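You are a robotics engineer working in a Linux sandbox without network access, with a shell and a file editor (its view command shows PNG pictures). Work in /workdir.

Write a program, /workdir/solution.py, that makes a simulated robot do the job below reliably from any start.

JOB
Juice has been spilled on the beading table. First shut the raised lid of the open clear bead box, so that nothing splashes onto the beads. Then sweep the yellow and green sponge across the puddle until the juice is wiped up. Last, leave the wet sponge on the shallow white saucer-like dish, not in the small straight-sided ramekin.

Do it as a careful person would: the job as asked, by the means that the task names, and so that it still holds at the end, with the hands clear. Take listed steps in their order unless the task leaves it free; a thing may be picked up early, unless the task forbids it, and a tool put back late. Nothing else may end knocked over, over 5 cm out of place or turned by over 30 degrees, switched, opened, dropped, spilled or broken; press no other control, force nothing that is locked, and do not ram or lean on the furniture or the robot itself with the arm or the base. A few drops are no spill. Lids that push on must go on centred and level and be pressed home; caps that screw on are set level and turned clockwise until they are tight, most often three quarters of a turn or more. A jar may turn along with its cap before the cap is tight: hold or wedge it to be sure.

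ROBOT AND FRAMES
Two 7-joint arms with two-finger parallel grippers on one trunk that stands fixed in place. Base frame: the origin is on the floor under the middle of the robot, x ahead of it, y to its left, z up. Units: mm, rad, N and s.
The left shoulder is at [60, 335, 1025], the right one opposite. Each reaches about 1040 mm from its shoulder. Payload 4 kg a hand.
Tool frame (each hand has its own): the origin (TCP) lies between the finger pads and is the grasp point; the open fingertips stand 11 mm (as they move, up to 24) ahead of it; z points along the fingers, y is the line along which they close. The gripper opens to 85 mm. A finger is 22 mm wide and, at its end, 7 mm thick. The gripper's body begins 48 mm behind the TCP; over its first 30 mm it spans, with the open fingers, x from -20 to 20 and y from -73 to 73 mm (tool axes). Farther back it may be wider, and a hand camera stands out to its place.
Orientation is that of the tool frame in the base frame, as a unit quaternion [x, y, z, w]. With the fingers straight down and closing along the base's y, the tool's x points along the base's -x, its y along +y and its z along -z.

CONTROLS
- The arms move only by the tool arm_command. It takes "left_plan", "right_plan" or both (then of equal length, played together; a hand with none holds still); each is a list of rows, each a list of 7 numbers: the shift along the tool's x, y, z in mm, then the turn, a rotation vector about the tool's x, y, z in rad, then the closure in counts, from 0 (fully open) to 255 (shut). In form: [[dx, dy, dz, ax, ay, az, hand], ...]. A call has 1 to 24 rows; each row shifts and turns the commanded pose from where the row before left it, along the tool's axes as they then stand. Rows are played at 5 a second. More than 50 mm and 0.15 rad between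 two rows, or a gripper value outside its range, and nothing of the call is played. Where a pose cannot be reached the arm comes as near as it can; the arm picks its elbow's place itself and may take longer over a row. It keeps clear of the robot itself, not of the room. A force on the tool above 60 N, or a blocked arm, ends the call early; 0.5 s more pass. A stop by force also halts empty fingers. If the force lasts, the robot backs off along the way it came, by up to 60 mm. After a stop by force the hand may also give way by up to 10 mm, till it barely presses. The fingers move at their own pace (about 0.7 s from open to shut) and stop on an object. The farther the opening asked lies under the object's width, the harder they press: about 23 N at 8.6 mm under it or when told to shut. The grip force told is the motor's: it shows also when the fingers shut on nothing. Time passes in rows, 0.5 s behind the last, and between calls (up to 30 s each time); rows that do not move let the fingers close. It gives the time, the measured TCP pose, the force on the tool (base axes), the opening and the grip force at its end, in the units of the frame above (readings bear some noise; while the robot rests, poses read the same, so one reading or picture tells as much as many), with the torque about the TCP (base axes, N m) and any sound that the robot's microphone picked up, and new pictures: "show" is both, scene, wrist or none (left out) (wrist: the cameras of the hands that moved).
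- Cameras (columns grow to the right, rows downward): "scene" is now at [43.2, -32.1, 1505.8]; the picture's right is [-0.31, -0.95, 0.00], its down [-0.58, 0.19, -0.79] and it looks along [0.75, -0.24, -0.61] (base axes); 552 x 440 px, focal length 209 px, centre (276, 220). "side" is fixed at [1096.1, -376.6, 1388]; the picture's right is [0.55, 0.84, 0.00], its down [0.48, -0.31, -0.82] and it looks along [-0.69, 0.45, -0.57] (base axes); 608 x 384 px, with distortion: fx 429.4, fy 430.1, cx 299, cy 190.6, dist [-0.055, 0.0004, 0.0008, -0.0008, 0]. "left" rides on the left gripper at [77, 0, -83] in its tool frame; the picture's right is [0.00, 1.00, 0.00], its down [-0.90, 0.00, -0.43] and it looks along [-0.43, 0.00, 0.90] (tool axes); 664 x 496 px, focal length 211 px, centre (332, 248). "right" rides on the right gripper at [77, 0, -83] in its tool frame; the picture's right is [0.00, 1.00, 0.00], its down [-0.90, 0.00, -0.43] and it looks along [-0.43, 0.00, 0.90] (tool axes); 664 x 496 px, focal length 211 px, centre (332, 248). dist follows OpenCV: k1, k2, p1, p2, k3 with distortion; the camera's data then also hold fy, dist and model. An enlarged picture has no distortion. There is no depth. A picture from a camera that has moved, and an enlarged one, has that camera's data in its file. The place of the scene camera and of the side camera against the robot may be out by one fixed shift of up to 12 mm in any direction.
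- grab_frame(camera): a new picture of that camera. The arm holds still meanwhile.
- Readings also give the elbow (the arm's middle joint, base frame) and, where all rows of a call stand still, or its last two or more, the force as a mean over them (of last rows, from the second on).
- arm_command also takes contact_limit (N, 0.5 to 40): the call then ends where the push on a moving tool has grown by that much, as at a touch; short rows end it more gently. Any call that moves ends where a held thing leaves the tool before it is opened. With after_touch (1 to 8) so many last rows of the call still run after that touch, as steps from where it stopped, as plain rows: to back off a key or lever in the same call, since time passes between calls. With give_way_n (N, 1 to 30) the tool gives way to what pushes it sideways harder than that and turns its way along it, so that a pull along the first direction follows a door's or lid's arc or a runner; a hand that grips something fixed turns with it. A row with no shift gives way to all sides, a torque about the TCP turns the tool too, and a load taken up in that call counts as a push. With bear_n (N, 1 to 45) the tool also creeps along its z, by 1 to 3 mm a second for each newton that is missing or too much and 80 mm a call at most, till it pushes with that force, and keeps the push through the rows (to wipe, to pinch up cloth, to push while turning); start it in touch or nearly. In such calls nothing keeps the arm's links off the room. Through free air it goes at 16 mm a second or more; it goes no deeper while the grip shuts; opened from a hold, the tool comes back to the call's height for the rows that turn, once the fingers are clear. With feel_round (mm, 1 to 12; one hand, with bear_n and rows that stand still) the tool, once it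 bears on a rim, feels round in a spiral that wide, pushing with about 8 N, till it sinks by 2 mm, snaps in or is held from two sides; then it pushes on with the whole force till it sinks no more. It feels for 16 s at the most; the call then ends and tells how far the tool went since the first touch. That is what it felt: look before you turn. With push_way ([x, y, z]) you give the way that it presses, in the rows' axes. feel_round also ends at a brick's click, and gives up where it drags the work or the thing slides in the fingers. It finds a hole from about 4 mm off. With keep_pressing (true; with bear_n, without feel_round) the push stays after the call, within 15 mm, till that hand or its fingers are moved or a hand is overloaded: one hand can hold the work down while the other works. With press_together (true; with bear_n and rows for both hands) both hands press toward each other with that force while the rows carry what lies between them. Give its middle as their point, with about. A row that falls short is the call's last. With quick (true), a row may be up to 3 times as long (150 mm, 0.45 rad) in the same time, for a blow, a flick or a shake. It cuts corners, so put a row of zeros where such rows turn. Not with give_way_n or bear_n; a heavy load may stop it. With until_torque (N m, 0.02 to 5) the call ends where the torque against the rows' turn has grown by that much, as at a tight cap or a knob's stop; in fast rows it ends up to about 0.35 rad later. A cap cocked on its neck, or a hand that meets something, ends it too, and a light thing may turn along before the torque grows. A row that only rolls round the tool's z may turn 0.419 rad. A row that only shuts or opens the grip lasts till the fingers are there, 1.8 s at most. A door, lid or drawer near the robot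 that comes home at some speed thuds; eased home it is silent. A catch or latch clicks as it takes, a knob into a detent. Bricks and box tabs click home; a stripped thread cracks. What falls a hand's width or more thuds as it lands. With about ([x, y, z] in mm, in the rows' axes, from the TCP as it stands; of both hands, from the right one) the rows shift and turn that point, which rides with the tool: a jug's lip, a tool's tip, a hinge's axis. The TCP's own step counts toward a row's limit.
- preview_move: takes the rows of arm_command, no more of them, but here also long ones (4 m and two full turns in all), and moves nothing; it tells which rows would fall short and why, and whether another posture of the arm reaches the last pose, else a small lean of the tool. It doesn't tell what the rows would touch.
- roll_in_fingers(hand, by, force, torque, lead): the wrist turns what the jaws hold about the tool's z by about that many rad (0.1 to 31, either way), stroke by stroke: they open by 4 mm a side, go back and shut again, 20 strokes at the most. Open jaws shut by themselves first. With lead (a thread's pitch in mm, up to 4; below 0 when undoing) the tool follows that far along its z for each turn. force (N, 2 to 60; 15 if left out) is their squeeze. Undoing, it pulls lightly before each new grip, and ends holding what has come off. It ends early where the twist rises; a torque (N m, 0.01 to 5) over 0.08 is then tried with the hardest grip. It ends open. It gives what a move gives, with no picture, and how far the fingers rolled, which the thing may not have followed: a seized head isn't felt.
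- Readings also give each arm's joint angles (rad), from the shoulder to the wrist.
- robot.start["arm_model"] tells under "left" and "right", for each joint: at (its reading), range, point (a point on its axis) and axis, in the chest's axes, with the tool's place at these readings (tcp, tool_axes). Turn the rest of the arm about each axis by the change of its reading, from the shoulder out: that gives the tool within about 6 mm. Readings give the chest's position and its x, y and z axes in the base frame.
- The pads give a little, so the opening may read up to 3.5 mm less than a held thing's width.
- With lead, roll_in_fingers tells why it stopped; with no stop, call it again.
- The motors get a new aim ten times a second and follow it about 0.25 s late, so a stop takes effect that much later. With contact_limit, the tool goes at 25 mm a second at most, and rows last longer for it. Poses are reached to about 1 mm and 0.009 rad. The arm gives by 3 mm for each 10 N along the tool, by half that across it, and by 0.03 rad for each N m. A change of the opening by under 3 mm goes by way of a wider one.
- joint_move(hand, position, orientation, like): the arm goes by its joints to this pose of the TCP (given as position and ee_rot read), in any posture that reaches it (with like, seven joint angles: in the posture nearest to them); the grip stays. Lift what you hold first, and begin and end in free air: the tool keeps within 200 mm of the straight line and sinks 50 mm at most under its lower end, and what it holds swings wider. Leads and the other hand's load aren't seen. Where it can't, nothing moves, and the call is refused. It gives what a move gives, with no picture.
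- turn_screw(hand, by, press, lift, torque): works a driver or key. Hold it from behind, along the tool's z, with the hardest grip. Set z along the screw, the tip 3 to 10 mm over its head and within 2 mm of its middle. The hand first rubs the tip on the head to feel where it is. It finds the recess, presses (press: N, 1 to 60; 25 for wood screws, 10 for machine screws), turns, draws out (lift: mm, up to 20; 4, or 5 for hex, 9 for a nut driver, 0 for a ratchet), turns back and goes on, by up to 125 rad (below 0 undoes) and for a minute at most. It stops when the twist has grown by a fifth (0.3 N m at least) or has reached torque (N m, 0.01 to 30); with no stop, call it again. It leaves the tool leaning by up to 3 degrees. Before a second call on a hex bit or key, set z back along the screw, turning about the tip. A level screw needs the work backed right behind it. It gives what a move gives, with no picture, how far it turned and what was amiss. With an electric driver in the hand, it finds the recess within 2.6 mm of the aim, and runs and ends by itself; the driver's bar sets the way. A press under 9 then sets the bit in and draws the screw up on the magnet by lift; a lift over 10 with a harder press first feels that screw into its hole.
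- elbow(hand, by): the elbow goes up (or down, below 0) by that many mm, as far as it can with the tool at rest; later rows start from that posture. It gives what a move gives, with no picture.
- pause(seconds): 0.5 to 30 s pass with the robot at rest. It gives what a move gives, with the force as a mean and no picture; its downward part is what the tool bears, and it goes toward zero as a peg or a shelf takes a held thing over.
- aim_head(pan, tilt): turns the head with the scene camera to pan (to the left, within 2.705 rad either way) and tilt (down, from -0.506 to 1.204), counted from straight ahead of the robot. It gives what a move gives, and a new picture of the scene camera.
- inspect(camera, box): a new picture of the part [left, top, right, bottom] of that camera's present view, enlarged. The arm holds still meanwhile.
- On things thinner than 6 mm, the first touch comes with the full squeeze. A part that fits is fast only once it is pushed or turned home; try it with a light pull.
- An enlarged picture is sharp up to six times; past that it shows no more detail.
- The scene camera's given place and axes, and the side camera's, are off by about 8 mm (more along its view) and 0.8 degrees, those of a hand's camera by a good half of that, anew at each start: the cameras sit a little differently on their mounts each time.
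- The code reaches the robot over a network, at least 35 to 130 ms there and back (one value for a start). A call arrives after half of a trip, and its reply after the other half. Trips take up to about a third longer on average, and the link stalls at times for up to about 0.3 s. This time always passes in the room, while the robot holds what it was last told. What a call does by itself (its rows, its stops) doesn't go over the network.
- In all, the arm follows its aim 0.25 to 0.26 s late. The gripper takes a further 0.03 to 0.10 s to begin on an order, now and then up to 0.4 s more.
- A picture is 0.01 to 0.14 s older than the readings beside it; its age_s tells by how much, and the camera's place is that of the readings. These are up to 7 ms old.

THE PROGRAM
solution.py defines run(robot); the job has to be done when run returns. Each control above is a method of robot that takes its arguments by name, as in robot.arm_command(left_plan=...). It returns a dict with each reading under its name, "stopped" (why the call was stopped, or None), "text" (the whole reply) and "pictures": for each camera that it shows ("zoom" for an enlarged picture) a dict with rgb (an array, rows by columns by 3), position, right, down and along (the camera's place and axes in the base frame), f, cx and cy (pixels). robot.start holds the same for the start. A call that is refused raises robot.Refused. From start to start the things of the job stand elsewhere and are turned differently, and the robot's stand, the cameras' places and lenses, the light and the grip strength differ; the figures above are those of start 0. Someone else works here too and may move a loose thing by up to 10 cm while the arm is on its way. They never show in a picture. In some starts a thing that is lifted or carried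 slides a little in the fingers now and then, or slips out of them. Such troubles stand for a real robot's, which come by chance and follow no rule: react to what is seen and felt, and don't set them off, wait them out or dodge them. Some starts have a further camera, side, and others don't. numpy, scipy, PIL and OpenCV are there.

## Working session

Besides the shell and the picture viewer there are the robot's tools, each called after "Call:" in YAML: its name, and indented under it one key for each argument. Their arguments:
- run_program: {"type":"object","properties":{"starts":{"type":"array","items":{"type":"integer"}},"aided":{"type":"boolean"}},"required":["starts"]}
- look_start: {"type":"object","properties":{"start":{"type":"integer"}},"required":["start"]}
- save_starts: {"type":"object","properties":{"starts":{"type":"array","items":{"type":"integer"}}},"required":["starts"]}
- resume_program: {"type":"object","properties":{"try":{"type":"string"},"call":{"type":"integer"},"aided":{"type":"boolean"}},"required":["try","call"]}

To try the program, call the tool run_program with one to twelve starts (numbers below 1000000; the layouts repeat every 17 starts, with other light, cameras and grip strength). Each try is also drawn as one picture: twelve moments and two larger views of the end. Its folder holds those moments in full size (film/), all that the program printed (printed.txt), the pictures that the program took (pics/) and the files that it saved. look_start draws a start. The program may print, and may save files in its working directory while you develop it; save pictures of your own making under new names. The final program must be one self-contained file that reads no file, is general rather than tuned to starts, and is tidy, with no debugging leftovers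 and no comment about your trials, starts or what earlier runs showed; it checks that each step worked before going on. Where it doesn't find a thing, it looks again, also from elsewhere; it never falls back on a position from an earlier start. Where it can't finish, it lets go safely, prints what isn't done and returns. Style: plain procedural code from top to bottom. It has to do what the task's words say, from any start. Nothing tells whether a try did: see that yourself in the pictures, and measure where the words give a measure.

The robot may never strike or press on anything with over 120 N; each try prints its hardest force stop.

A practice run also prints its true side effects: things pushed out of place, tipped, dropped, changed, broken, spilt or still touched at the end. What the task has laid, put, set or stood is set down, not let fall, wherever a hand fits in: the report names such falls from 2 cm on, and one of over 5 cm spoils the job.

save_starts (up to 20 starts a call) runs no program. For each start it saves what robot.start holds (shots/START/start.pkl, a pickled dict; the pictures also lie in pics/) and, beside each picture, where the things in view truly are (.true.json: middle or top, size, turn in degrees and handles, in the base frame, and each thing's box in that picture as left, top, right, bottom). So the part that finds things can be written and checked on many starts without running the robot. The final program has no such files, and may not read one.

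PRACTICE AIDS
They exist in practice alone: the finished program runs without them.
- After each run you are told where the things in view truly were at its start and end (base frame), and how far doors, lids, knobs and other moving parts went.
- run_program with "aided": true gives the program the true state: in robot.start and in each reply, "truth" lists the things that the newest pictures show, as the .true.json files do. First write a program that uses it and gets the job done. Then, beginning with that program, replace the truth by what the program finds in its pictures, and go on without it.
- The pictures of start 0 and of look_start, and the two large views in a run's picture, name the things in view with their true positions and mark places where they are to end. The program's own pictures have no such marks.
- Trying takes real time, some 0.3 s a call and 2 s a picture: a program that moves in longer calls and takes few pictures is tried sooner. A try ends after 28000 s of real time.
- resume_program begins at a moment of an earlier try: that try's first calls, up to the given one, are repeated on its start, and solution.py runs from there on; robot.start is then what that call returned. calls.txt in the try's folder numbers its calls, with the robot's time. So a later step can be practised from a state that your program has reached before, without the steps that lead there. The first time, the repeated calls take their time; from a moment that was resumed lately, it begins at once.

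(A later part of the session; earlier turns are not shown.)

View /tmp/m_b.png

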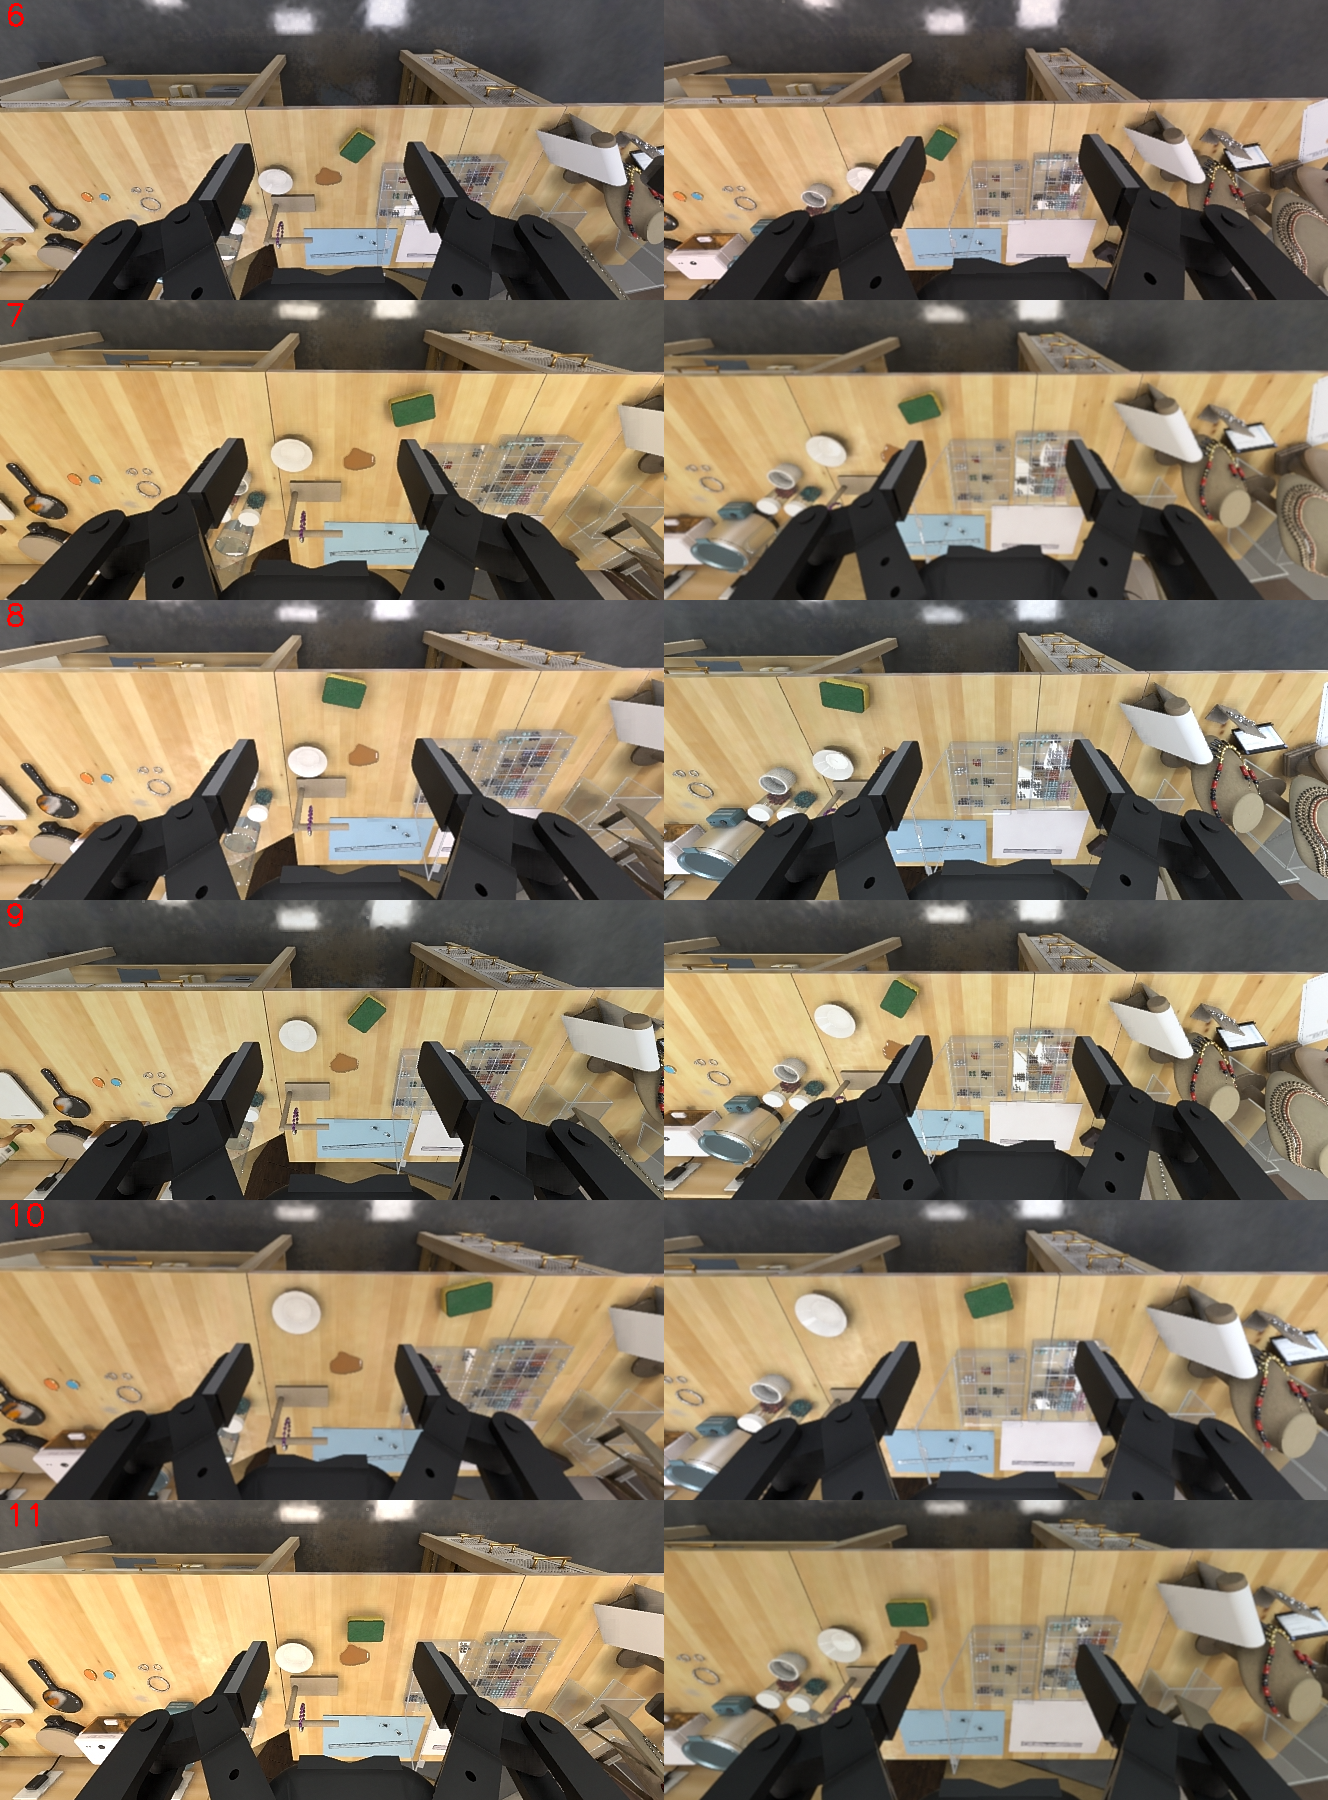

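View /tmp/m_c.png

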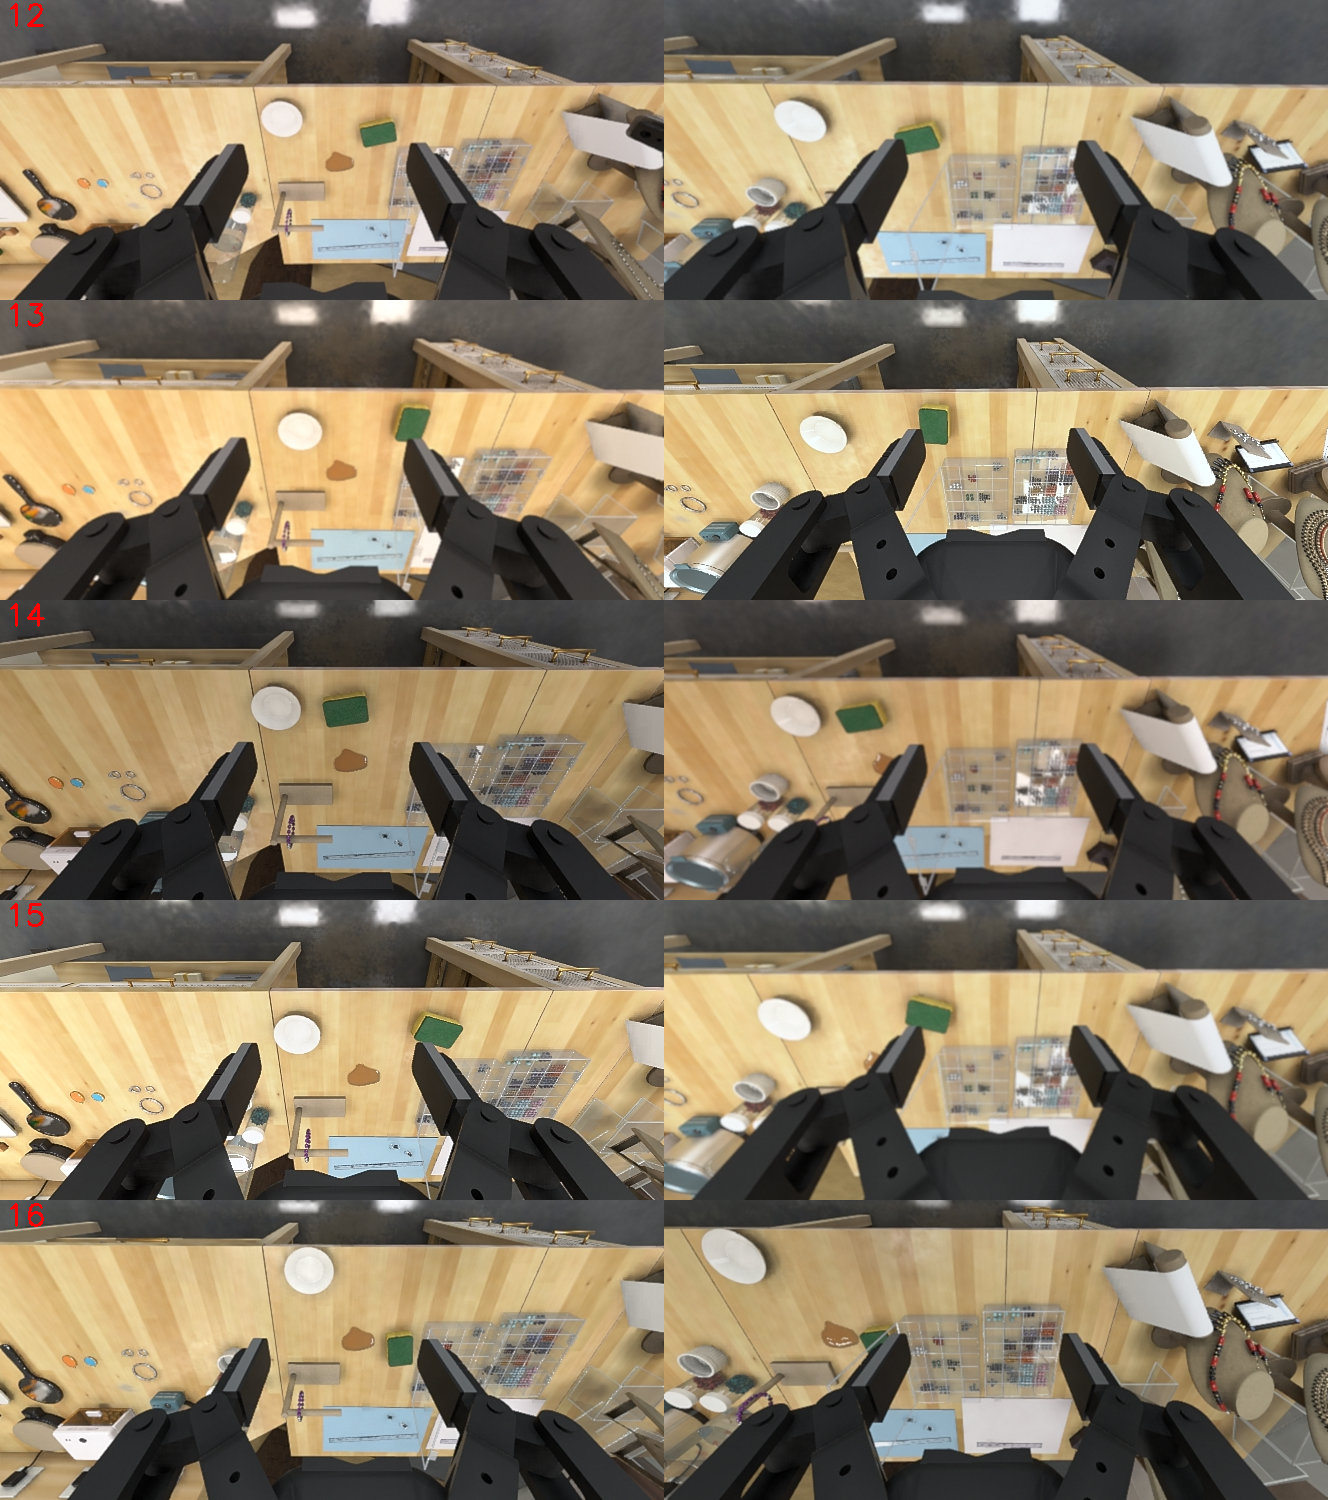

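```bash
mkdir -p /workdir/dev && cd /workdir && cat > dev/base.py <<'EOF'
import numpy as np, pickle, cv2
from scipy.spatial.transform import Rotation as Rot

def frame(yaw=0.0, tilt=0.0):
    down = Rot.from_quat([0, 1, 0, 0])
    return Rot.from_euler('z', yaw, degrees=True) * Rot.from_euler('y', -tilt, degrees=True) * down

class Bot:
    def __init__(s, robot):
        s.r = robot; s.last = robot.start; s.grip = {'left': 0, 'right': 0}; s.n = 0; s.shots = []
    def pose(s, h):
        return np.array(s.last[h + '_position'], float), Rot.from_quat(s.last[h + '_ee_rot'])
    def rows(s, h, way, step=40, turn=0.13):
        p, R = s.pose(h); rows = []
        for q, Q in way:
            q = np.array(q, float)
            rv = (R.inv() * Q).as_rotvec()
            n = max(1, int(np.ceil(max(np.linalg.norm(q - p) / step, np.linalg.norm(rv) / turn))))
            d = (q - p) / n
            for i in range(n):
                rows.append([*map(float, R.inv().apply(d)), *map(float, rv / n), s.grip[h]])
                R = R * Rot.from_rotvec(rv / n)
            p = q
        return rows
    def go(s, h, way, step=40, turn=0.13, **kw):
        rows = s.rows(h, way, step, turn)
        for i in range(0, len(rows), 24):
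            s.last = s.r.arm_command(**{h + '_plan': rows[i:i + 24]}, **kw)
            if s.last['stopped']: break
        p, R = s.pose(h)
        print(h, 't', s.last['time_s'], 'at', p, 'err', np.round(p - way[-1][0], 1), round((R.inv() * way[-1][1]).magnitude(), 3), 'F', s.last[h + '_force'], 'stop', s.last['stopped'], 'q', s.last[h + '_joint angles'], s.extra())
        return s.last
    def extra(s):
        return [l for l in s.last['text'].split('\n') if not l.startswith(('left_', 'right_', 'chest', 'head', 'time_s'))]
    def close(s, h, c):
        s.grip[h] = c
        s.last = s.r.arm_command(**{h + '_plan': [[0, 0, 0, 0, 0, 0, c]]})
        print('grip', c, s.last[h + '_gripper_width'], s.last[h + '_gripper_force'], s.last[h + '_force'], s.extra())
    def snap(s, cam, box=None):
        r = s.r.inspect(camera=cam, box=box) if box else s.r.grab_frame(camera=cam)
        pic = r['pictures']['zoom' if box else cam]
        s.shots.append(dict(pic=pic, cam=cam, truth=r.get('truth'), read={k: v for k, v in s.last.items() if k not in ('pictures',)}))
        s.truth = r.get('truth')
        return pic
    def thing(s, name):
        t = s.truth
        t = t['things'] if isinstance(t, dict) else t
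        for x in t:
            if x['name'] == name: return x
    def save(s):
        pickle.dump(s.shots, open('shots.pkl', 'wb'))
EOF
cat > dev/e1.py <<'EOF'
def run(robot):
    b = Bot(robot)
    print(robot.start['truth'])
    b.truth = robot.start['truth']
    lid = b.thing('far bead box lid'); P = np.array(lid['pivot'])
    b.go('right', [([P[0] - 160, P[1] - 160, 1080], frame(0, 0))])
    b.snap('right')
    r = robot.inspect(camera='right', box=[232, 170, 432, 320]); print(r.keys(), r['text'], {k: (v if k != 'rgb' else v.shape) for k, v in r['pictures']['zoom'].items()})
    b.snap('side', [200, 180, 520, 384])
    b.snap('scene', [100, 150, 400, 350])
    b.go('right', [([P[0] - 260, P[1] - 100, 1000], frame(0, 50))])
    b.snap('right')
    b.close('right', 255)
    b.snap('right')
    R = frame(0, 50)
    x = P[0] - 100
    def at(a, r=150): return np.array([x, P[1] + r * np.cos(np.radians(a)), P[2] + r * np.sin(np.radians(a))])
    b.go('right', [(at(120) + [0, 0, 60], R), (at(120), R)])
    for a in (104, 100, 95, 90, 85, 80, 70):
        b.go('right', [(at(a), R)], step=5)
        robot.pause(seconds=1)
        b.snap('right'); print(a, b.thing('far bead box lid'))
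    b.save()
EOF
cat dev/base.py dev/e1.py > solution.py
```

```text
(no output)
```

Call:
run_program:
  starts: [4]
  aided: true

```text
start 4: the program ran to its end; ended at 30 s after 31 calls; force stops 0; side effects: sponge was laid on the spill, not wiped over it; picture: runs/002_start4/film.png
truly, at the start (base frame, mm): far bead box lid middle [771.0, 56.0, 864.0], turned to 100.0 degrees (shut 0.0, open 115.0); sponge middle [485.0, 67.0, 756.0]; repair dish middle [628.0, -253.0, 752.0], turned 37.0 degrees
truly, at the end (base frame, mm): far bead box lid middle [771.0, 116.0, 854.0], turned to 59.4 degrees (shut 0.0, open 115.0); sponge middle [485.0, 67.0, 756.0]; repair dish middle [628.0, -253.0, 752.0], turned 37.0 degrees; red bead middle [704.0, 135.0, 747.0], turned -73.0 degrees; red bead middle [704.0, 148.0, 747.0], turned 137.0 degrees; red bead middle [704.0, 155.0, 747.0], turned 73.0 degrees; red bead middle [717.0, 135.0, 747.0], turned -113.0 degrees; red bead middle [717.0, 142.0, 747.0], turned 70.0 degrees; red bead middle [718.0, 148.0, 747.0], turned -6.0 degrees; red bead middle [717.0, 155.0, 747.0], turned 153.0 degrees; red bead middle [724.0, 142.0, 747.0], turned -8.0 degrees; red bead middle [724.0, 148.0, 747.0], turned -73.0 degrees; red bead middle [724.0, 155.0, 747.0], turned -10.0 degrees; white bead middle [735.0, 101.0, 748.0], turned 130.0 degrees; white bead middle [744.0, 110.0, 748.0], turned -148.0 degrees; white bead middle [745.0, 101.0, 748.0], turned -31.0 degrees
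truly, parts that move: far bead box lid turns from 0 (shut) to 115 (open) degrees: 100 at the start, 59.4 to 100 on the way, 59.4 at the end; near bead box lid turns from 0 (shut) to 115 (open) degrees: -0 at the start, -0 to -0 on the way, -0 at the end
F [0.5, -0.3, 0.5] stop None q [1.047, 0.798, 0.445, 1.522, 0.916, 0.372, 1.527] ["right joints allow a turn about the tool's z of: [6.283, -1.745]"]
100 {'name': 'far bead box lid', 'centre': [771.0, 82.0, 865.0], 'handles': [[701.0, 96.0, 952.0]], 'moves': 'turns', 'axis': [1.0, 0.0, 0.0], 'pivot': [771.0, 72.0, 777.0], 'now': 82.6, 'shut_open': [0.0, 115.0]}
right t 16.6 at [671.2  58.8 926.4] err [ 0.2 -0.1 -0. ] 0.011 F [0.0, -0.6, 0.2] stop None q [1.033, 0.799, 0.407, 1.485, 0.892, 0.405, 1.552] ["right joints allow a turn about the tool's z of: [6.283, -1.745]"]
95 {'name': 'far bead box lid', 'centre': [771.0, 87.0, 864.0], 'handles': [[701.0, 105.0, 951.0]], 'moves': 'turns', 'axis': [1.0, 0.0, 0.0], 'pivot': [771.0, 72.0, 777.0], 'now': 79.5, 'shut_open': [0.0, 115.0]}
right t 19.4 at [671.   71.9 927.2] err [ 0.  -0.1  0.2] 0.003 F [0.7, -1.0, -0.4] stop None q [1.04, 0.817, 0.391, 1.443, 0.883, 0.445, 1.562] ["right joints allow a turn about the tool's z of: [6.109, -1.745]"]
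90 {'name': 'far bead box lid', 'centre': [771.0, 93.0, 863.0], 'handles': [[701.0, 117.0, 948.0]], 'moves': 'turns', 'axis': [1.0, 0.0, 0.0], 'pivot': [771.0, 72.0, 777.0], 'now': 75.5, 'shut_open': [0.0, 115.0]}
right t 22.2 at [670.7  84.8 926.8] err [-0.3 -0.3  0.4] 0.003 F [0.0, 0.0, -0.4] stop None q [1.042, 0.833, 0.372, 1.405, 0.869, 0.478, 1.574] ["right joints allow a turn about the tool's z of: [6.109, -1.571]"]
85 {'name': 'far bead box lid', 'centre': [771.0, 99.0, 861.0], 'handles': [[701.0, 129.0, 945.0]], 'moves': 'turns', 'axis': [1.0, 0.0, 0.0], 'pivot': [771.0, 72.0, 777.0], 'now': 71.7, 'shut_open': [0.0, 115.0]}
right t 25.0 at [671.   98.6 924.7] err [ 0.   0.6 -0. ] 0.003 F [-0.3, 0.2, -0.6] stop None q [1.042, 0.853, 0.353, 1.36, 0.855, 0.51, 1.587] ["right joints allow a turn about the tool's z of: [6.109, -1.571]"]
80 {'name': 'far bead box lid', 'centre': [771.0, 105.0, 859.0], 'handles': [[701.0, 142.0, 940.0]], 'moves': 'turns', 'axis': [1.0, 0.0, 0.0], 'pivot': [771.0, 72.0, 777.0], 'now': 67.2, 'shut_open': [0.0, 115.0]}
right t 28.3 at [669.7 123.3 917.9] err [-1.3 -0.  -0.1] 0.008 F [0.1, -0.5, -0.1] stop None q [1.04, 0.894, 0.316, 1.283, 0.831, 0.559, 1.611] ["right joints allow a turn about the tool's z of: [5.934, -1.571]"]
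70 {'name': 'far bead box lid', 'centre': [771.0, 116.0, 854.0], 'handles': [[701.0, 163.0, 929.0]], 'moves': 'turns', 'axis': [1.0, 0.0, 0.0], 'pivot': [771.0, 72.0, 777.0], 'now': 59.4, 'shut_open': [0.0, 115.0]}
```

```bash
cd /workdir/runs/002_start4; ls . pics film; cut -c1-700 printed.txt | head -50; head -12 calls.txt | cut -c1-200
```

```text
.:
calls.txt
film
film.png
pics
printed.txt
shots.pkl
solution.py

film:
00_0s.png
01_5s.png
02_5s.png
03_11s.png
04_11s.png
05_17s.png
06_17s.png
07_22s.png
08_22s.png
09_28s.png
10_28s.png
11_30s.png

pics:
000_left.json
000_left.png
000_right.json
000_right.png
000_scene.json
000_scene.png
000_side.json
000_side.png
002_right.json
002_right.png
003_zoom.json
003_zoom.png
004_zoom.json
004_zoom.png
005_zoom.json
005_zoom.png
008_right.json
008_right.png
010_right.json
010_right.png
015_right.json
015_right.png
018_right.json
018_right.png
022_right.json
022_right.png
025_right.json
025_right.png
029_right.json
029_right.png
032_right.json
032_right.png
036_right.json
036_right.png
[{'name': 'far bead box lid', 'centre': [771.0, 56.0, 864.0], 'handles': [[701.0, 42.0, 951.0]], 'moves': 'turns', 'axis': [1.0, 0.0, 0.0], 'pivot': [771.0, 72.0, 777.0], 'now': 100.0, 'shut_open': [0.0, 115.0]}, {'name': 'sponge', 'centre': [485.0, 67.0, 756.0], 'corners': [[524.0, 30.0, 743.0], [505.0, 117.0, 743.0], [446.0, 104.0, 743.0], [465.0, 17.0, 757.0]], 'top_z': 772.0}, {'name': 'repair dish', 'centre': [628.0, -253.0, 752.0], 'size': [110.0, 110.0, 24.0], 'yaw': 37.0, 'tilt': 0, 'foot_top_z': [740.0, 764.0]}]
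right t 2.1 at [ 611.7  -88.9 1078.9] err [ 0.7 -0.9 -1.1] 0.002 F [-0.1, -0.5, -1.3] stop None q [0.396, 0.778, -0.044, 0.59, 0.031, 1.777, 2.719] ["right joints allow a turn about the tool's z of: [6.109, -0.349]"]
dict_keys(['stopped', 'text', '3.31 times; it has an f, cx and cy of its own', 'truth', 'pictures']) 3.31 times; it has an f, cx and cy of its own {'position': array([ 535.2,  -88.6, 1162.8]), 'right': array([3.e-04, 1.e+00, 2.e-04]), 'down': array([ 9.035e-01, -5.000e-04,  4.285e-01]), 'along': array([ 4.285e-01,  1.000e-04, -9.035e-01]), 'f': 698.0, 'cx': 332.0, 'cy': 257.9, 'age_s': 0.028, 'rgb': (496, 664, 3)}
right t 5.1 at [ 510.1  -26.7 1001. ] err [-0.9  1.3  1. ] 0.002 F [0.6, -0.2, 0.5] stop None q [1.454, 0.398, 0.656, 2.007, 1.112, 0.464, 1.297] ["right joints allow a turn about the tool's z of: [3.491, -1.92]"]
grip 255 0.0 22.8 [0.1, -0.3, -0.4] ["right joints allow a turn about the tool's z of: [3.491, -1.92]"]
right t 8.8 at [671.1  -1.4 907. ] err [0.1 1.6 0.1] 0.001 F [0.6, 0.8, 0.3] stop None q [1.089, 0.803, 0.602, 1.669, 1.031, 0.187, 1.381] ["right joints allow a turn about the tool's z of: [6.283, -1.92]"]
right t 11.1 at [670.9  33.8 923. ] err [-0.1 -1.9  0.5] 0.002 F [-0.1, 0.5, 0.1] stop None q [1.052, 0.787, 0.475, 1.56, 0.934, 0.333, 1.508] ["right joints allow a turn about the tool's z of: [6.283, -1.745]"]
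104 {'name': 'far bead box lid', 'centre': [771.0, 76.0, 865.0], 'handles': [[701.0, 84.0, 954.0]], 'moves': 'turns', 'axis': [1.0, 0.0, 0.0], 'pivot': [771.0, 72.0, 777.0], 'now': 86.5, 'shut_open': [0.0, 115.0]}
right t 13.9 at [671.4  46.3 923.9] err [ 0.4  0.3 -0.8] 0.002 F [0.5, -0.3, 0.5] stop None q [1.047, 0.798, 0.445, 1.522, 0.916, 0.372, 1.527] ["right joints allow a turn about the tool's z of: [6.283, -1.745]"]
100 {'name': 'far bead box lid', 'centre': [771.0, 82.0, 865.0], 'handles': [[701.0, 96.0, 952.0]], 'moves': 'turns', 'axis': [1.0, 0.0, 0.0], 'pivot': [771.0, 72.0, 777.0], 'now': 82.6, 'shut_open': [0.0, 115.0]}
right t 16.6 at [671.2  58.8 926.4] err [ 0.2 -0.1 -0. ] 0.011 F [0.0, -0.6, 0.2] stop None q [1.033, 0.799, 0.407, 1.485, 0.892, 0.405, 1.552] ["right joints allow a turn about the tool's z of: [6.283, -1.745]"]
95 {'name': 'far bead box lid', 'centre': [771.0, 87.0, 864.0], 'handles': [[701.0, 105.0, 951.0]], 'moves': 'turns', 'axis': [1.0, 0.0, 0.0], 'pivot': [771.0, 72.0, 777.0], 'now': 79.5, 'shut_open': [0.0, 115.0]}
right t 19.4 at [671.   71.9 927.2] err [ 0.  -0.1  0.2] 0.003 F [0.7, -1.0, -0.4] stop None q [1.04, 0.817, 0.391, 1.443, 0.883, 0.445, 1.562] ["right joints allow a turn about the tool's z of: [6.109, -1.745]"]
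90 {'name': 'far bead box lid', 'centre': [771.0, 93.0, 863.0], 'handles': [[701.0, 117.0, 948.0]], 'moves': 'turns', 'axis': [1.0, 0.0, 0.0], 'pivot': [771.0, 72.0, 777.0], 'now': 75.5, 'shut_open': [0.0, 115.0]}
right t 22.2 at [670.7  84.8 926.8] err [-0.3 -0.3  0.4] 0.003 F [0.0, 0.0, -0.4] stop None q [1.042, 0.833, 0.372, 1.405, 0.869, 0.478, 1.574] ["right joints allow a turn about the tool's z of: [6.109, -1.571]"]
85 {'name': 'far bead box lid', 'centre': [771.0, 99.0, 861.0], 'handles': [[701.0, 129.0, 945.0]], 'moves': 'turns', 'axis': [1.0, 0.0, 0.0], 'pivot': [771.0, 72.0, 777.0], 'now': 71.7, 'shut_open': [0.0, 115.0]}
right t 25.0 at [671.   98.6 924.7] err [ 0.   0.6 -0. ] 0.003 F [-0.3, 0.2, -0.6] stop None q [1.042, 0.853, 0.353, 1.36, 0.855, 0.51, 1.587] ["right joints allow a turn about the tool's z of: [6.109, -1.571]"]
80 {'name': 'far bead box lid', 'centre': [771.0, 105.0, 859.0], 'handles': [[701.0, 142.0, 940.0]], 'moves': 'turns', 'axis': [1.0, 0.0, 0.0], 'pivot': [771.0, 72.0, 777.0], 'now': 67.2, 'shut_open': [0.0, 115.0]}
right t 28.3 at [669.7 123.3 917.9] err [-1.3 -0.  -0.1] 0.008 F [0.1, -0.5, -0.1] stop None q [1.04, 0.894, 0.316, 1.283, 0.831, 0.559, 1.611] ["right joints allow a turn about the tool's z of: [5.934, -1.571]"]
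70 {'name': 'far bead box lid', 'centre': [771.0, 116.0, 854.0], 'handles': [[701.0, 163.0, 929.0]], 'moves': 'turns', 'axis': [1.0, 0.0, 0.0], 'pivot': [771.0, 72.0, 777.0], 'now': 59.4, 'shut_open': [0.0, 115.0]}
1 2.1 s arm_command
2 2.2 s grab_frame
3 2.2 s inspect
4 2.3 s inspect
5 2.3 s inspect
6 5.1 s arm_command
7 5.2 s grab_frame
8 6.7 s arm_command
9 6.8 s grab_frame
10 8.8 s arm_command
11 11.1 s arm_command
12 12.7 s pause
```

View /workdir/runs/002_start4/film.png

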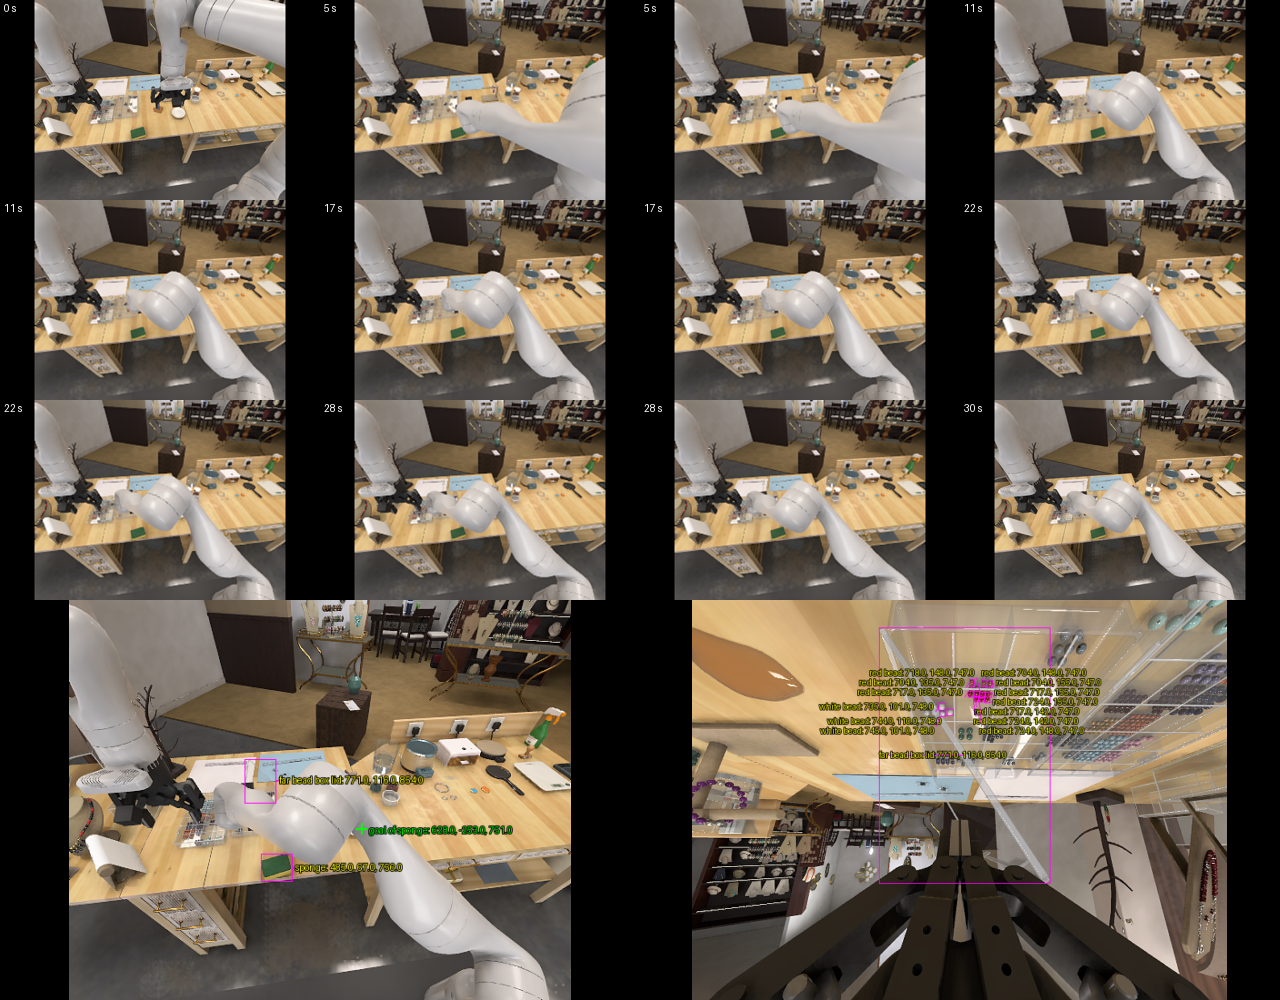

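```bash
cd /workdir/runs/002_start4/pics; python3 -c "
import cv2,numpy as np
def L(n): 
    im=cv2.imread(n); o=np.zeros((496,664,3),np.uint8); o[:im.shape[0],:im.shape[1]]=im[:496,:664]; return o
cv2.imwrite('/tmp/a.png',np.vstack([np.hstack([L('002_right.png'),L('003_zoom.png')]),np.hstack([L('004_zoom.png'),L('005_zoom.png')]),np.hstack([L('008_right.png'),L('010_right.png')])]))"
```

```text
(no output)
```

View /tmp/a.png

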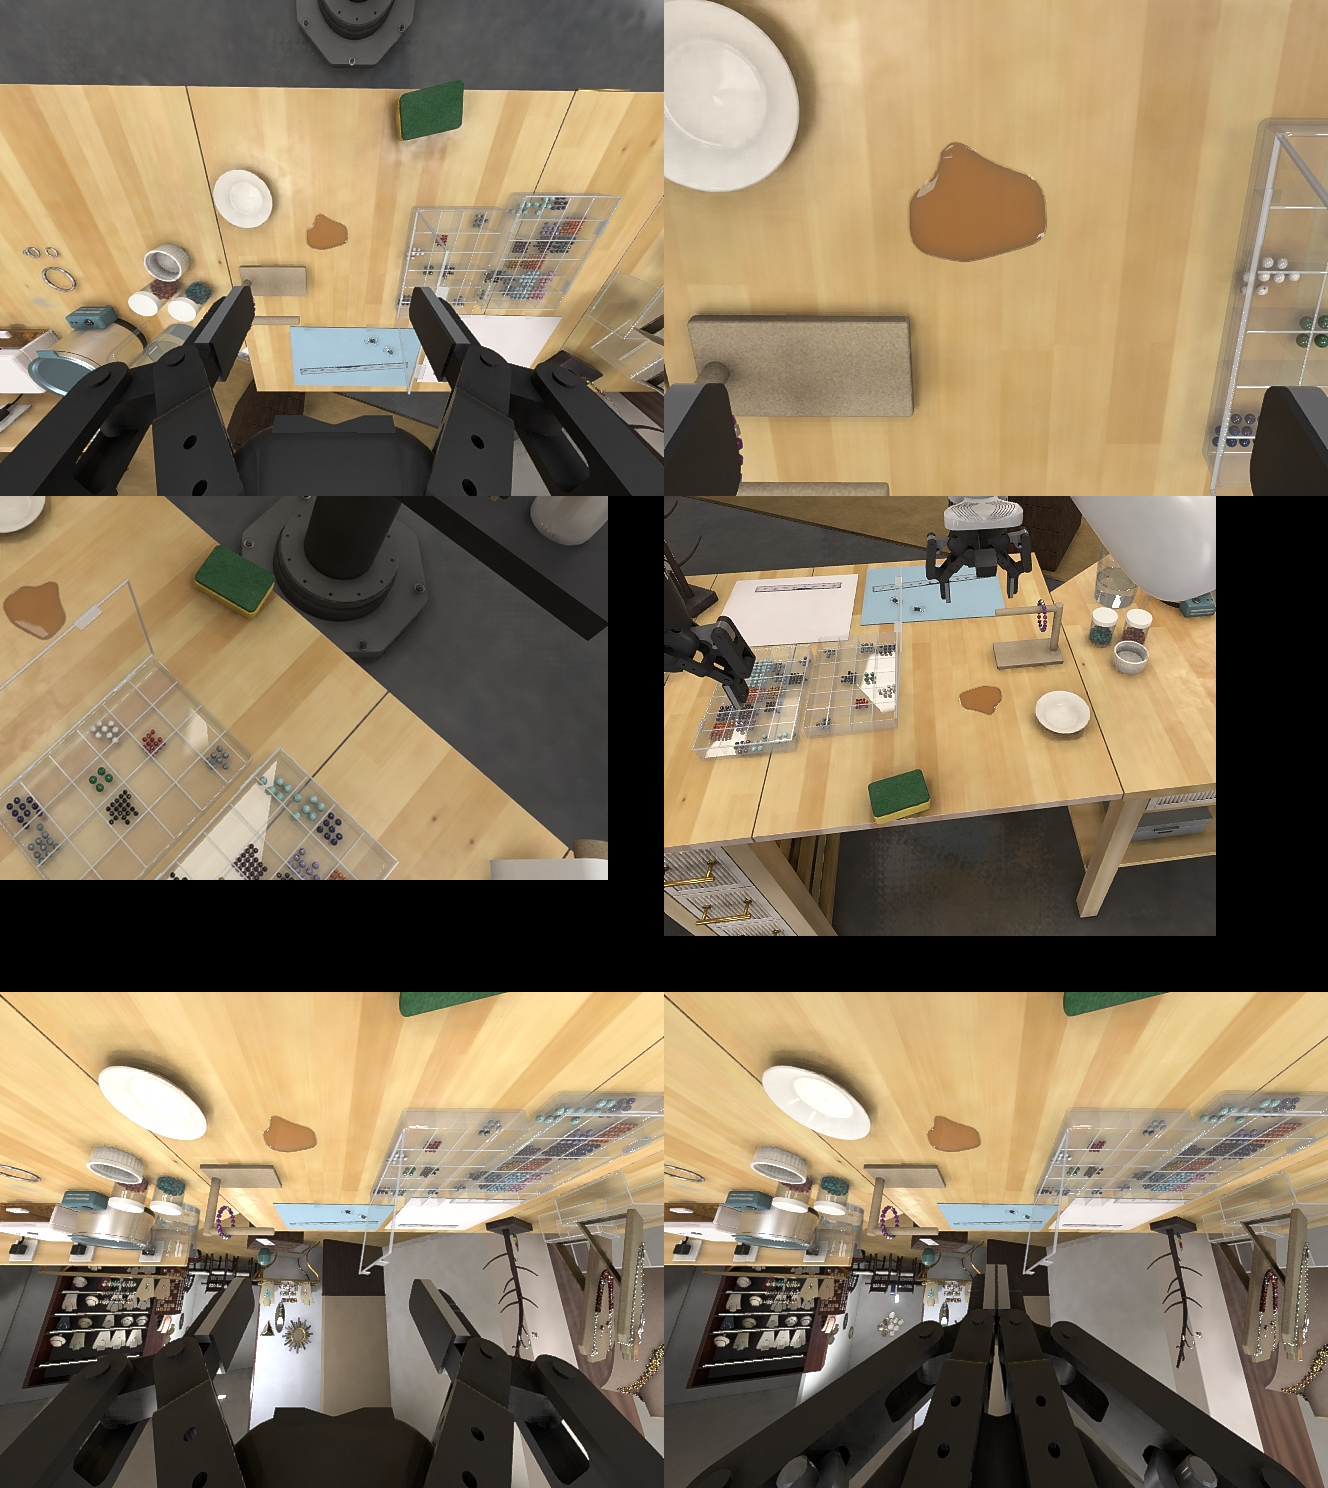

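```bash
cd /workdir && cat > dev/e2.py <<'EOF'
def run(robot):
    b = Bot(robot)
    b.truth = robot.start['truth']
    lid = b.thing('far bead box lid'); P = np.array(lid['pivot'])
    sp = b.thing('sponge'); dish = np.array(b.thing('repair dish')['centre'])
    b.go('right', [([380, -300, 1100], frame(0, 0))])
    b.grip['left'] = 255
    R = frame(0, 30); z = R.apply([0, 0, 1])
    x = P[0] - 50
    def at(a, r=140, off=9):
        a = np.radians(a)
        return np.array([x, P[1] + r * np.cos(a) - off * np.sin(a), P[2] + r * np.sin(a) + off * np.cos(a)]) - 22 * z
    b.go('left', [(at(118) + [0, 0, 120], R), (at(118), R)])
    b.go('left', [(at(a), R) for a in range(110, 14, -5)], step=15)
    b.snap('left'); print(b.thing('far bead box lid'))
    b.go('left', [(at(a), R) for a in range(12, -9, -3)], step=15, contact_limit=4)
    b.snap('left'); print(b.thing('far bead box lid'))
    b.snap('side')
    p, _ = b.pose('left')
    b.go('left', [(p - [0, 0, 15], R)], step=3, contact_limit=10)
    b.snap('left'); print(b.thing('far bead box lid'))
    b.go('left', [(p + [0, 0, 100], R), ([400, 300, 1100], frame())])
    c = np.array(sp['corners'])[:, :2]
    e = max([c[1] - c[0], c[2] - c[1]], key=np.linalg.norm)
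    S = np.array(sp['centre'])
    if e @ (S[:2] - [60, -335]) < 0: e = -e
    yaw = np.degrees(np.arctan2(e[1], e[0])); print('yaw', yaw)
    R = frame(yaw, 20)
    b.go('right', [([S[0], S[1], 950], R)])
    b.snap('right')
    b.go('right', [([S[0], S[1], 800], R)])
    b.go('right', [([S[0], S[1], 770], R)], step=10, contact_limit=5)
    b.snap('right'); b.snap('side')
    b.close('right', 255)
    b.snap('right'); print(b.thing('sponge'))
    Q = np.array([P[0] - 90, P[1] - 158])
    R = frame(0, 20)
    b.go('right', [([S[0], S[1], 850], frame(yaw, 20)), ([Q[0], Q[1] + 70, 850], R), ([Q[0], Q[1] + 70, 785], R)])
    b.snap('right'); print(b.thing('sponge'))
    b.go('right', [([Q[0], Q[1] + 70, 755], R)], step=5, contact_limit=4)
    b.snap('right'); b.snap('side'); print(b.thing('sponge'))
    p, _ = b.pose('right')
    way = [float(v) for v in R.inv().apply([0, 0, -1])]
    b.go('right', [([Q[0], Q[1] - 30, p[2]], R)], step=10, bear_n=6, push_way=way)
    b.snap('right'); b.snap('side'); print(b.thing('sponge'))
    p, _ = b.pose('right')
    b.go('right', [(p + [0, 0, 80], R), (p + [-150, 20, 120], R)])
    b.snap('right'); b.snap('side', [0, 80, 400, 384])
    b.go('right', [([dish[0], dish[1], 850], R), ([dish[0], dish[1], 810], R)])
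    b.go('right', [([dish[0], dish[1], 760], R)], step=5, contact_limit=2)
    b.snap('right'); print(b.thing('sponge'))
    b.close('right', 30)
    p, _ = b.pose('right')
    b.go('right', [(p + [0, 0, 150], R)])
    b.snap('right'); b.snap('side', [0, 80, 400, 384]); print(b.thing('sponge'))
    b.save()
EOF
cat dev/base.py dev/e2.py > solution.py
```

```text
(no output)
```

Call:
run_program:
  starts: [9]
  aided: true

```text
start 9: the program ran to its end; ended at 41 s after 36 calls; force stops 0; side effects: none; picture: runs/003_start9/film.png
truly, at the start (base frame, mm): far bead box lid middle [821.0, 55.0, 864.0], turned to 100.0 degrees (shut 0.0, open 115.0); sponge middle [562.0, -43.0, 756.0]; repair dish middle [632.0, -234.0, 752.0], turned -108.0 degrees
truly, at the end (base frame, mm): far bead box lid middle [821.0, 160.0, 778.0], turned to -0.0 degrees (shut 0.0, open 115.0); sponge middle [636.0, -186.0, 778.0]; repair dish middle [622.0, -196.0, 752.0], turned -103.0 degrees; purple bracelet middle [870.0, -245.0, 852.0], turned -90.0 degrees; bracelet arm middle [870.0, -220.0, 810.0], turned -90.0 degrees; bead dish middle [815.0, -440.0, 757.0], turned -90.0 degrees; teal bead jar middle [900.0, -400.0, 776.0], turned -90.0 degrees; coral jar cap middle [885.0, -475.0, 809.0], turned -90.0 degrees; coral bead jar middle [885.0, -475.0, 776.0], turned -90.0 degrees; white bead middle [795.0, 81.0, 748.0], turned -142.0 degrees; white bead middle [785.0, 91.0, 748.0], turned 145.0 degrees; white bead middle [795.0, 91.0, 748.0], turned -179.0 degrees; white bead middle [805.0, 91.0, 748.0], turned 102.0 degrees; white bead middle [785.0, 101.0, 748.0], turned 150.0 degrees; white bead middle [796.0, 101.0, 748.0], turned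 -32.0 degrees; white bead middle [794.0, 110.0, 748.0], turned -148.0 degrees
truly, parts that move: far bead box lid turns from 0 (shut) to 115 (open) degrees: 100 at the start, -0 to 100 on the way, -0 at the end; near bead box lid turns from 0 (shut) to 115 (open) degrees: -0 at the start, -0 to -0 on the way, -0 at the end; table top drawer slides from 0 (shut) to 305 (open) mm: 0 at the start, 0 to 0 on the way, 0 at the end; silver link turns from 0 (shut) to 75 (open) degrees: 0 at the start, 0 to 0 on the way, 0 at the end; silver link turns from 0 (shut) to 75 (open) degrees: -0.1 at the start, -0.1 to -0.1 on the way, -0.1 at the end
ol got q [0.457, 1.082, -0.103, 0.995, 0.38, 0.78, 2.409] ["right joints allow a turn about the tool's z of: [6.109, -0.873]", "stopped in row 3 (right hand): the force on the tool changed by as much as was asked; the commanded pose now lies on the row's line, as far along as the tool got"]
{'name': 'sponge', 'centre': [740.0, -3.0, 756.0], 'corners': [[784.0, -35.0, 751.0], [785.0, 27.0, 743.0], [695.0, 26.0, 744.0], [695.0, -35.0, 745.0]], 'top_z': 778.0}
right t 32.5 at [ 729.8 -111.2  781.2] err [-1.2  4.8 -2.4] 0.015 F [0.2, 3.4, 5.7] stop None q [0.286, 0.991, -0.155, 1.218, 0.403, 0.634, 2.506] ["right joints allow a turn about the tool's z of: [6.283, -0.873]"]
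{'name': 'sponge', 'centre': [737.0, -87.0, 759.0], 'corners': [[786.0, -62.0, 754.0], [698.0, -48.0, 759.0], [689.0, -112.0, 765.0], [776.0, -123.0, 745.0]], 'top_z': 784.0}
right t 34.6 at [579.3 -91.9 897.8] err [-0.5 -0.7 -3.4] 0.013 F [0.4, 0.1, -0.6] stop None q [0.438, 0.583, -0.133, 1.635, 0.412, 0.677, 2.314] ["right joints allow a turn about the tool's z of: [6.283, -1.222]"]
right t 36.4 at [ 634.2 -238.   811.5] err [ 2.2 -4.   1.5] 0.007 F [-0.3, -1.5, 2.4] stop None q [0.093, 0.724, -0.159, 1.724, 0.471, 0.394, 2.532] ["right joints allow a turn about the tool's z of: [6.283, -1.047]"]
right t 37.8 at [ 635.  -238.7  802.7] err [ 3.  -4.7 42.7] 0.01 F [0.2, -1.0, 1.5] stop stopped in row 4 (right hand): the force on the tool changed by as much as was asked; the commanded pose now lies on the row's line, as far along as the tool got q [0.103, 0.738, -0.141, 1.731, 0.487, 0.367, 2.515] ["right joints allow a turn about the tool's z of: [6.283, -1.047]", "stopped in row 4 (right hand): the force on the tool changed by as much as was asked; the commanded pose now lies on the row's line, as far along as the tool got"]
{'name': 'sponge', 'centre': [642.0, -217.0, 774.0], 'corners': [[685.0, -250.0, 773.0], [689.0, -188.0, 772.0], [597.0, -188.0, 780.0], [595.0, -246.0, 776.0]], 'top_z': 799.0}
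grip 30 75.0 0.1 [0.6, -0.9, 1.0] ["right joints allow a turn about the tool's z of: [6.283, -1.047]"]
right t 40.7 at [ 634.7 -237.   951.5] err [ 0.3  1.5 -0.7] 0.002 F [0.3, 0.0, -0.7] stop None q [-0.012, 0.529, -0.319, 1.562, 0.354, 0.759, 2.683] ["right joints allow a turn about the tool's z of: [6.283, -0.873]"]
{'name': 'sponge', 'centre': [636.0, -186.0, 778.0], 'corners': [[684.0, -212.0, 768.0], [679.0, -152.0, 769.0], [588.0, -161.0, 788.0], [592.0, -220.0, 785.0]], 'top_z': 797.0}
```

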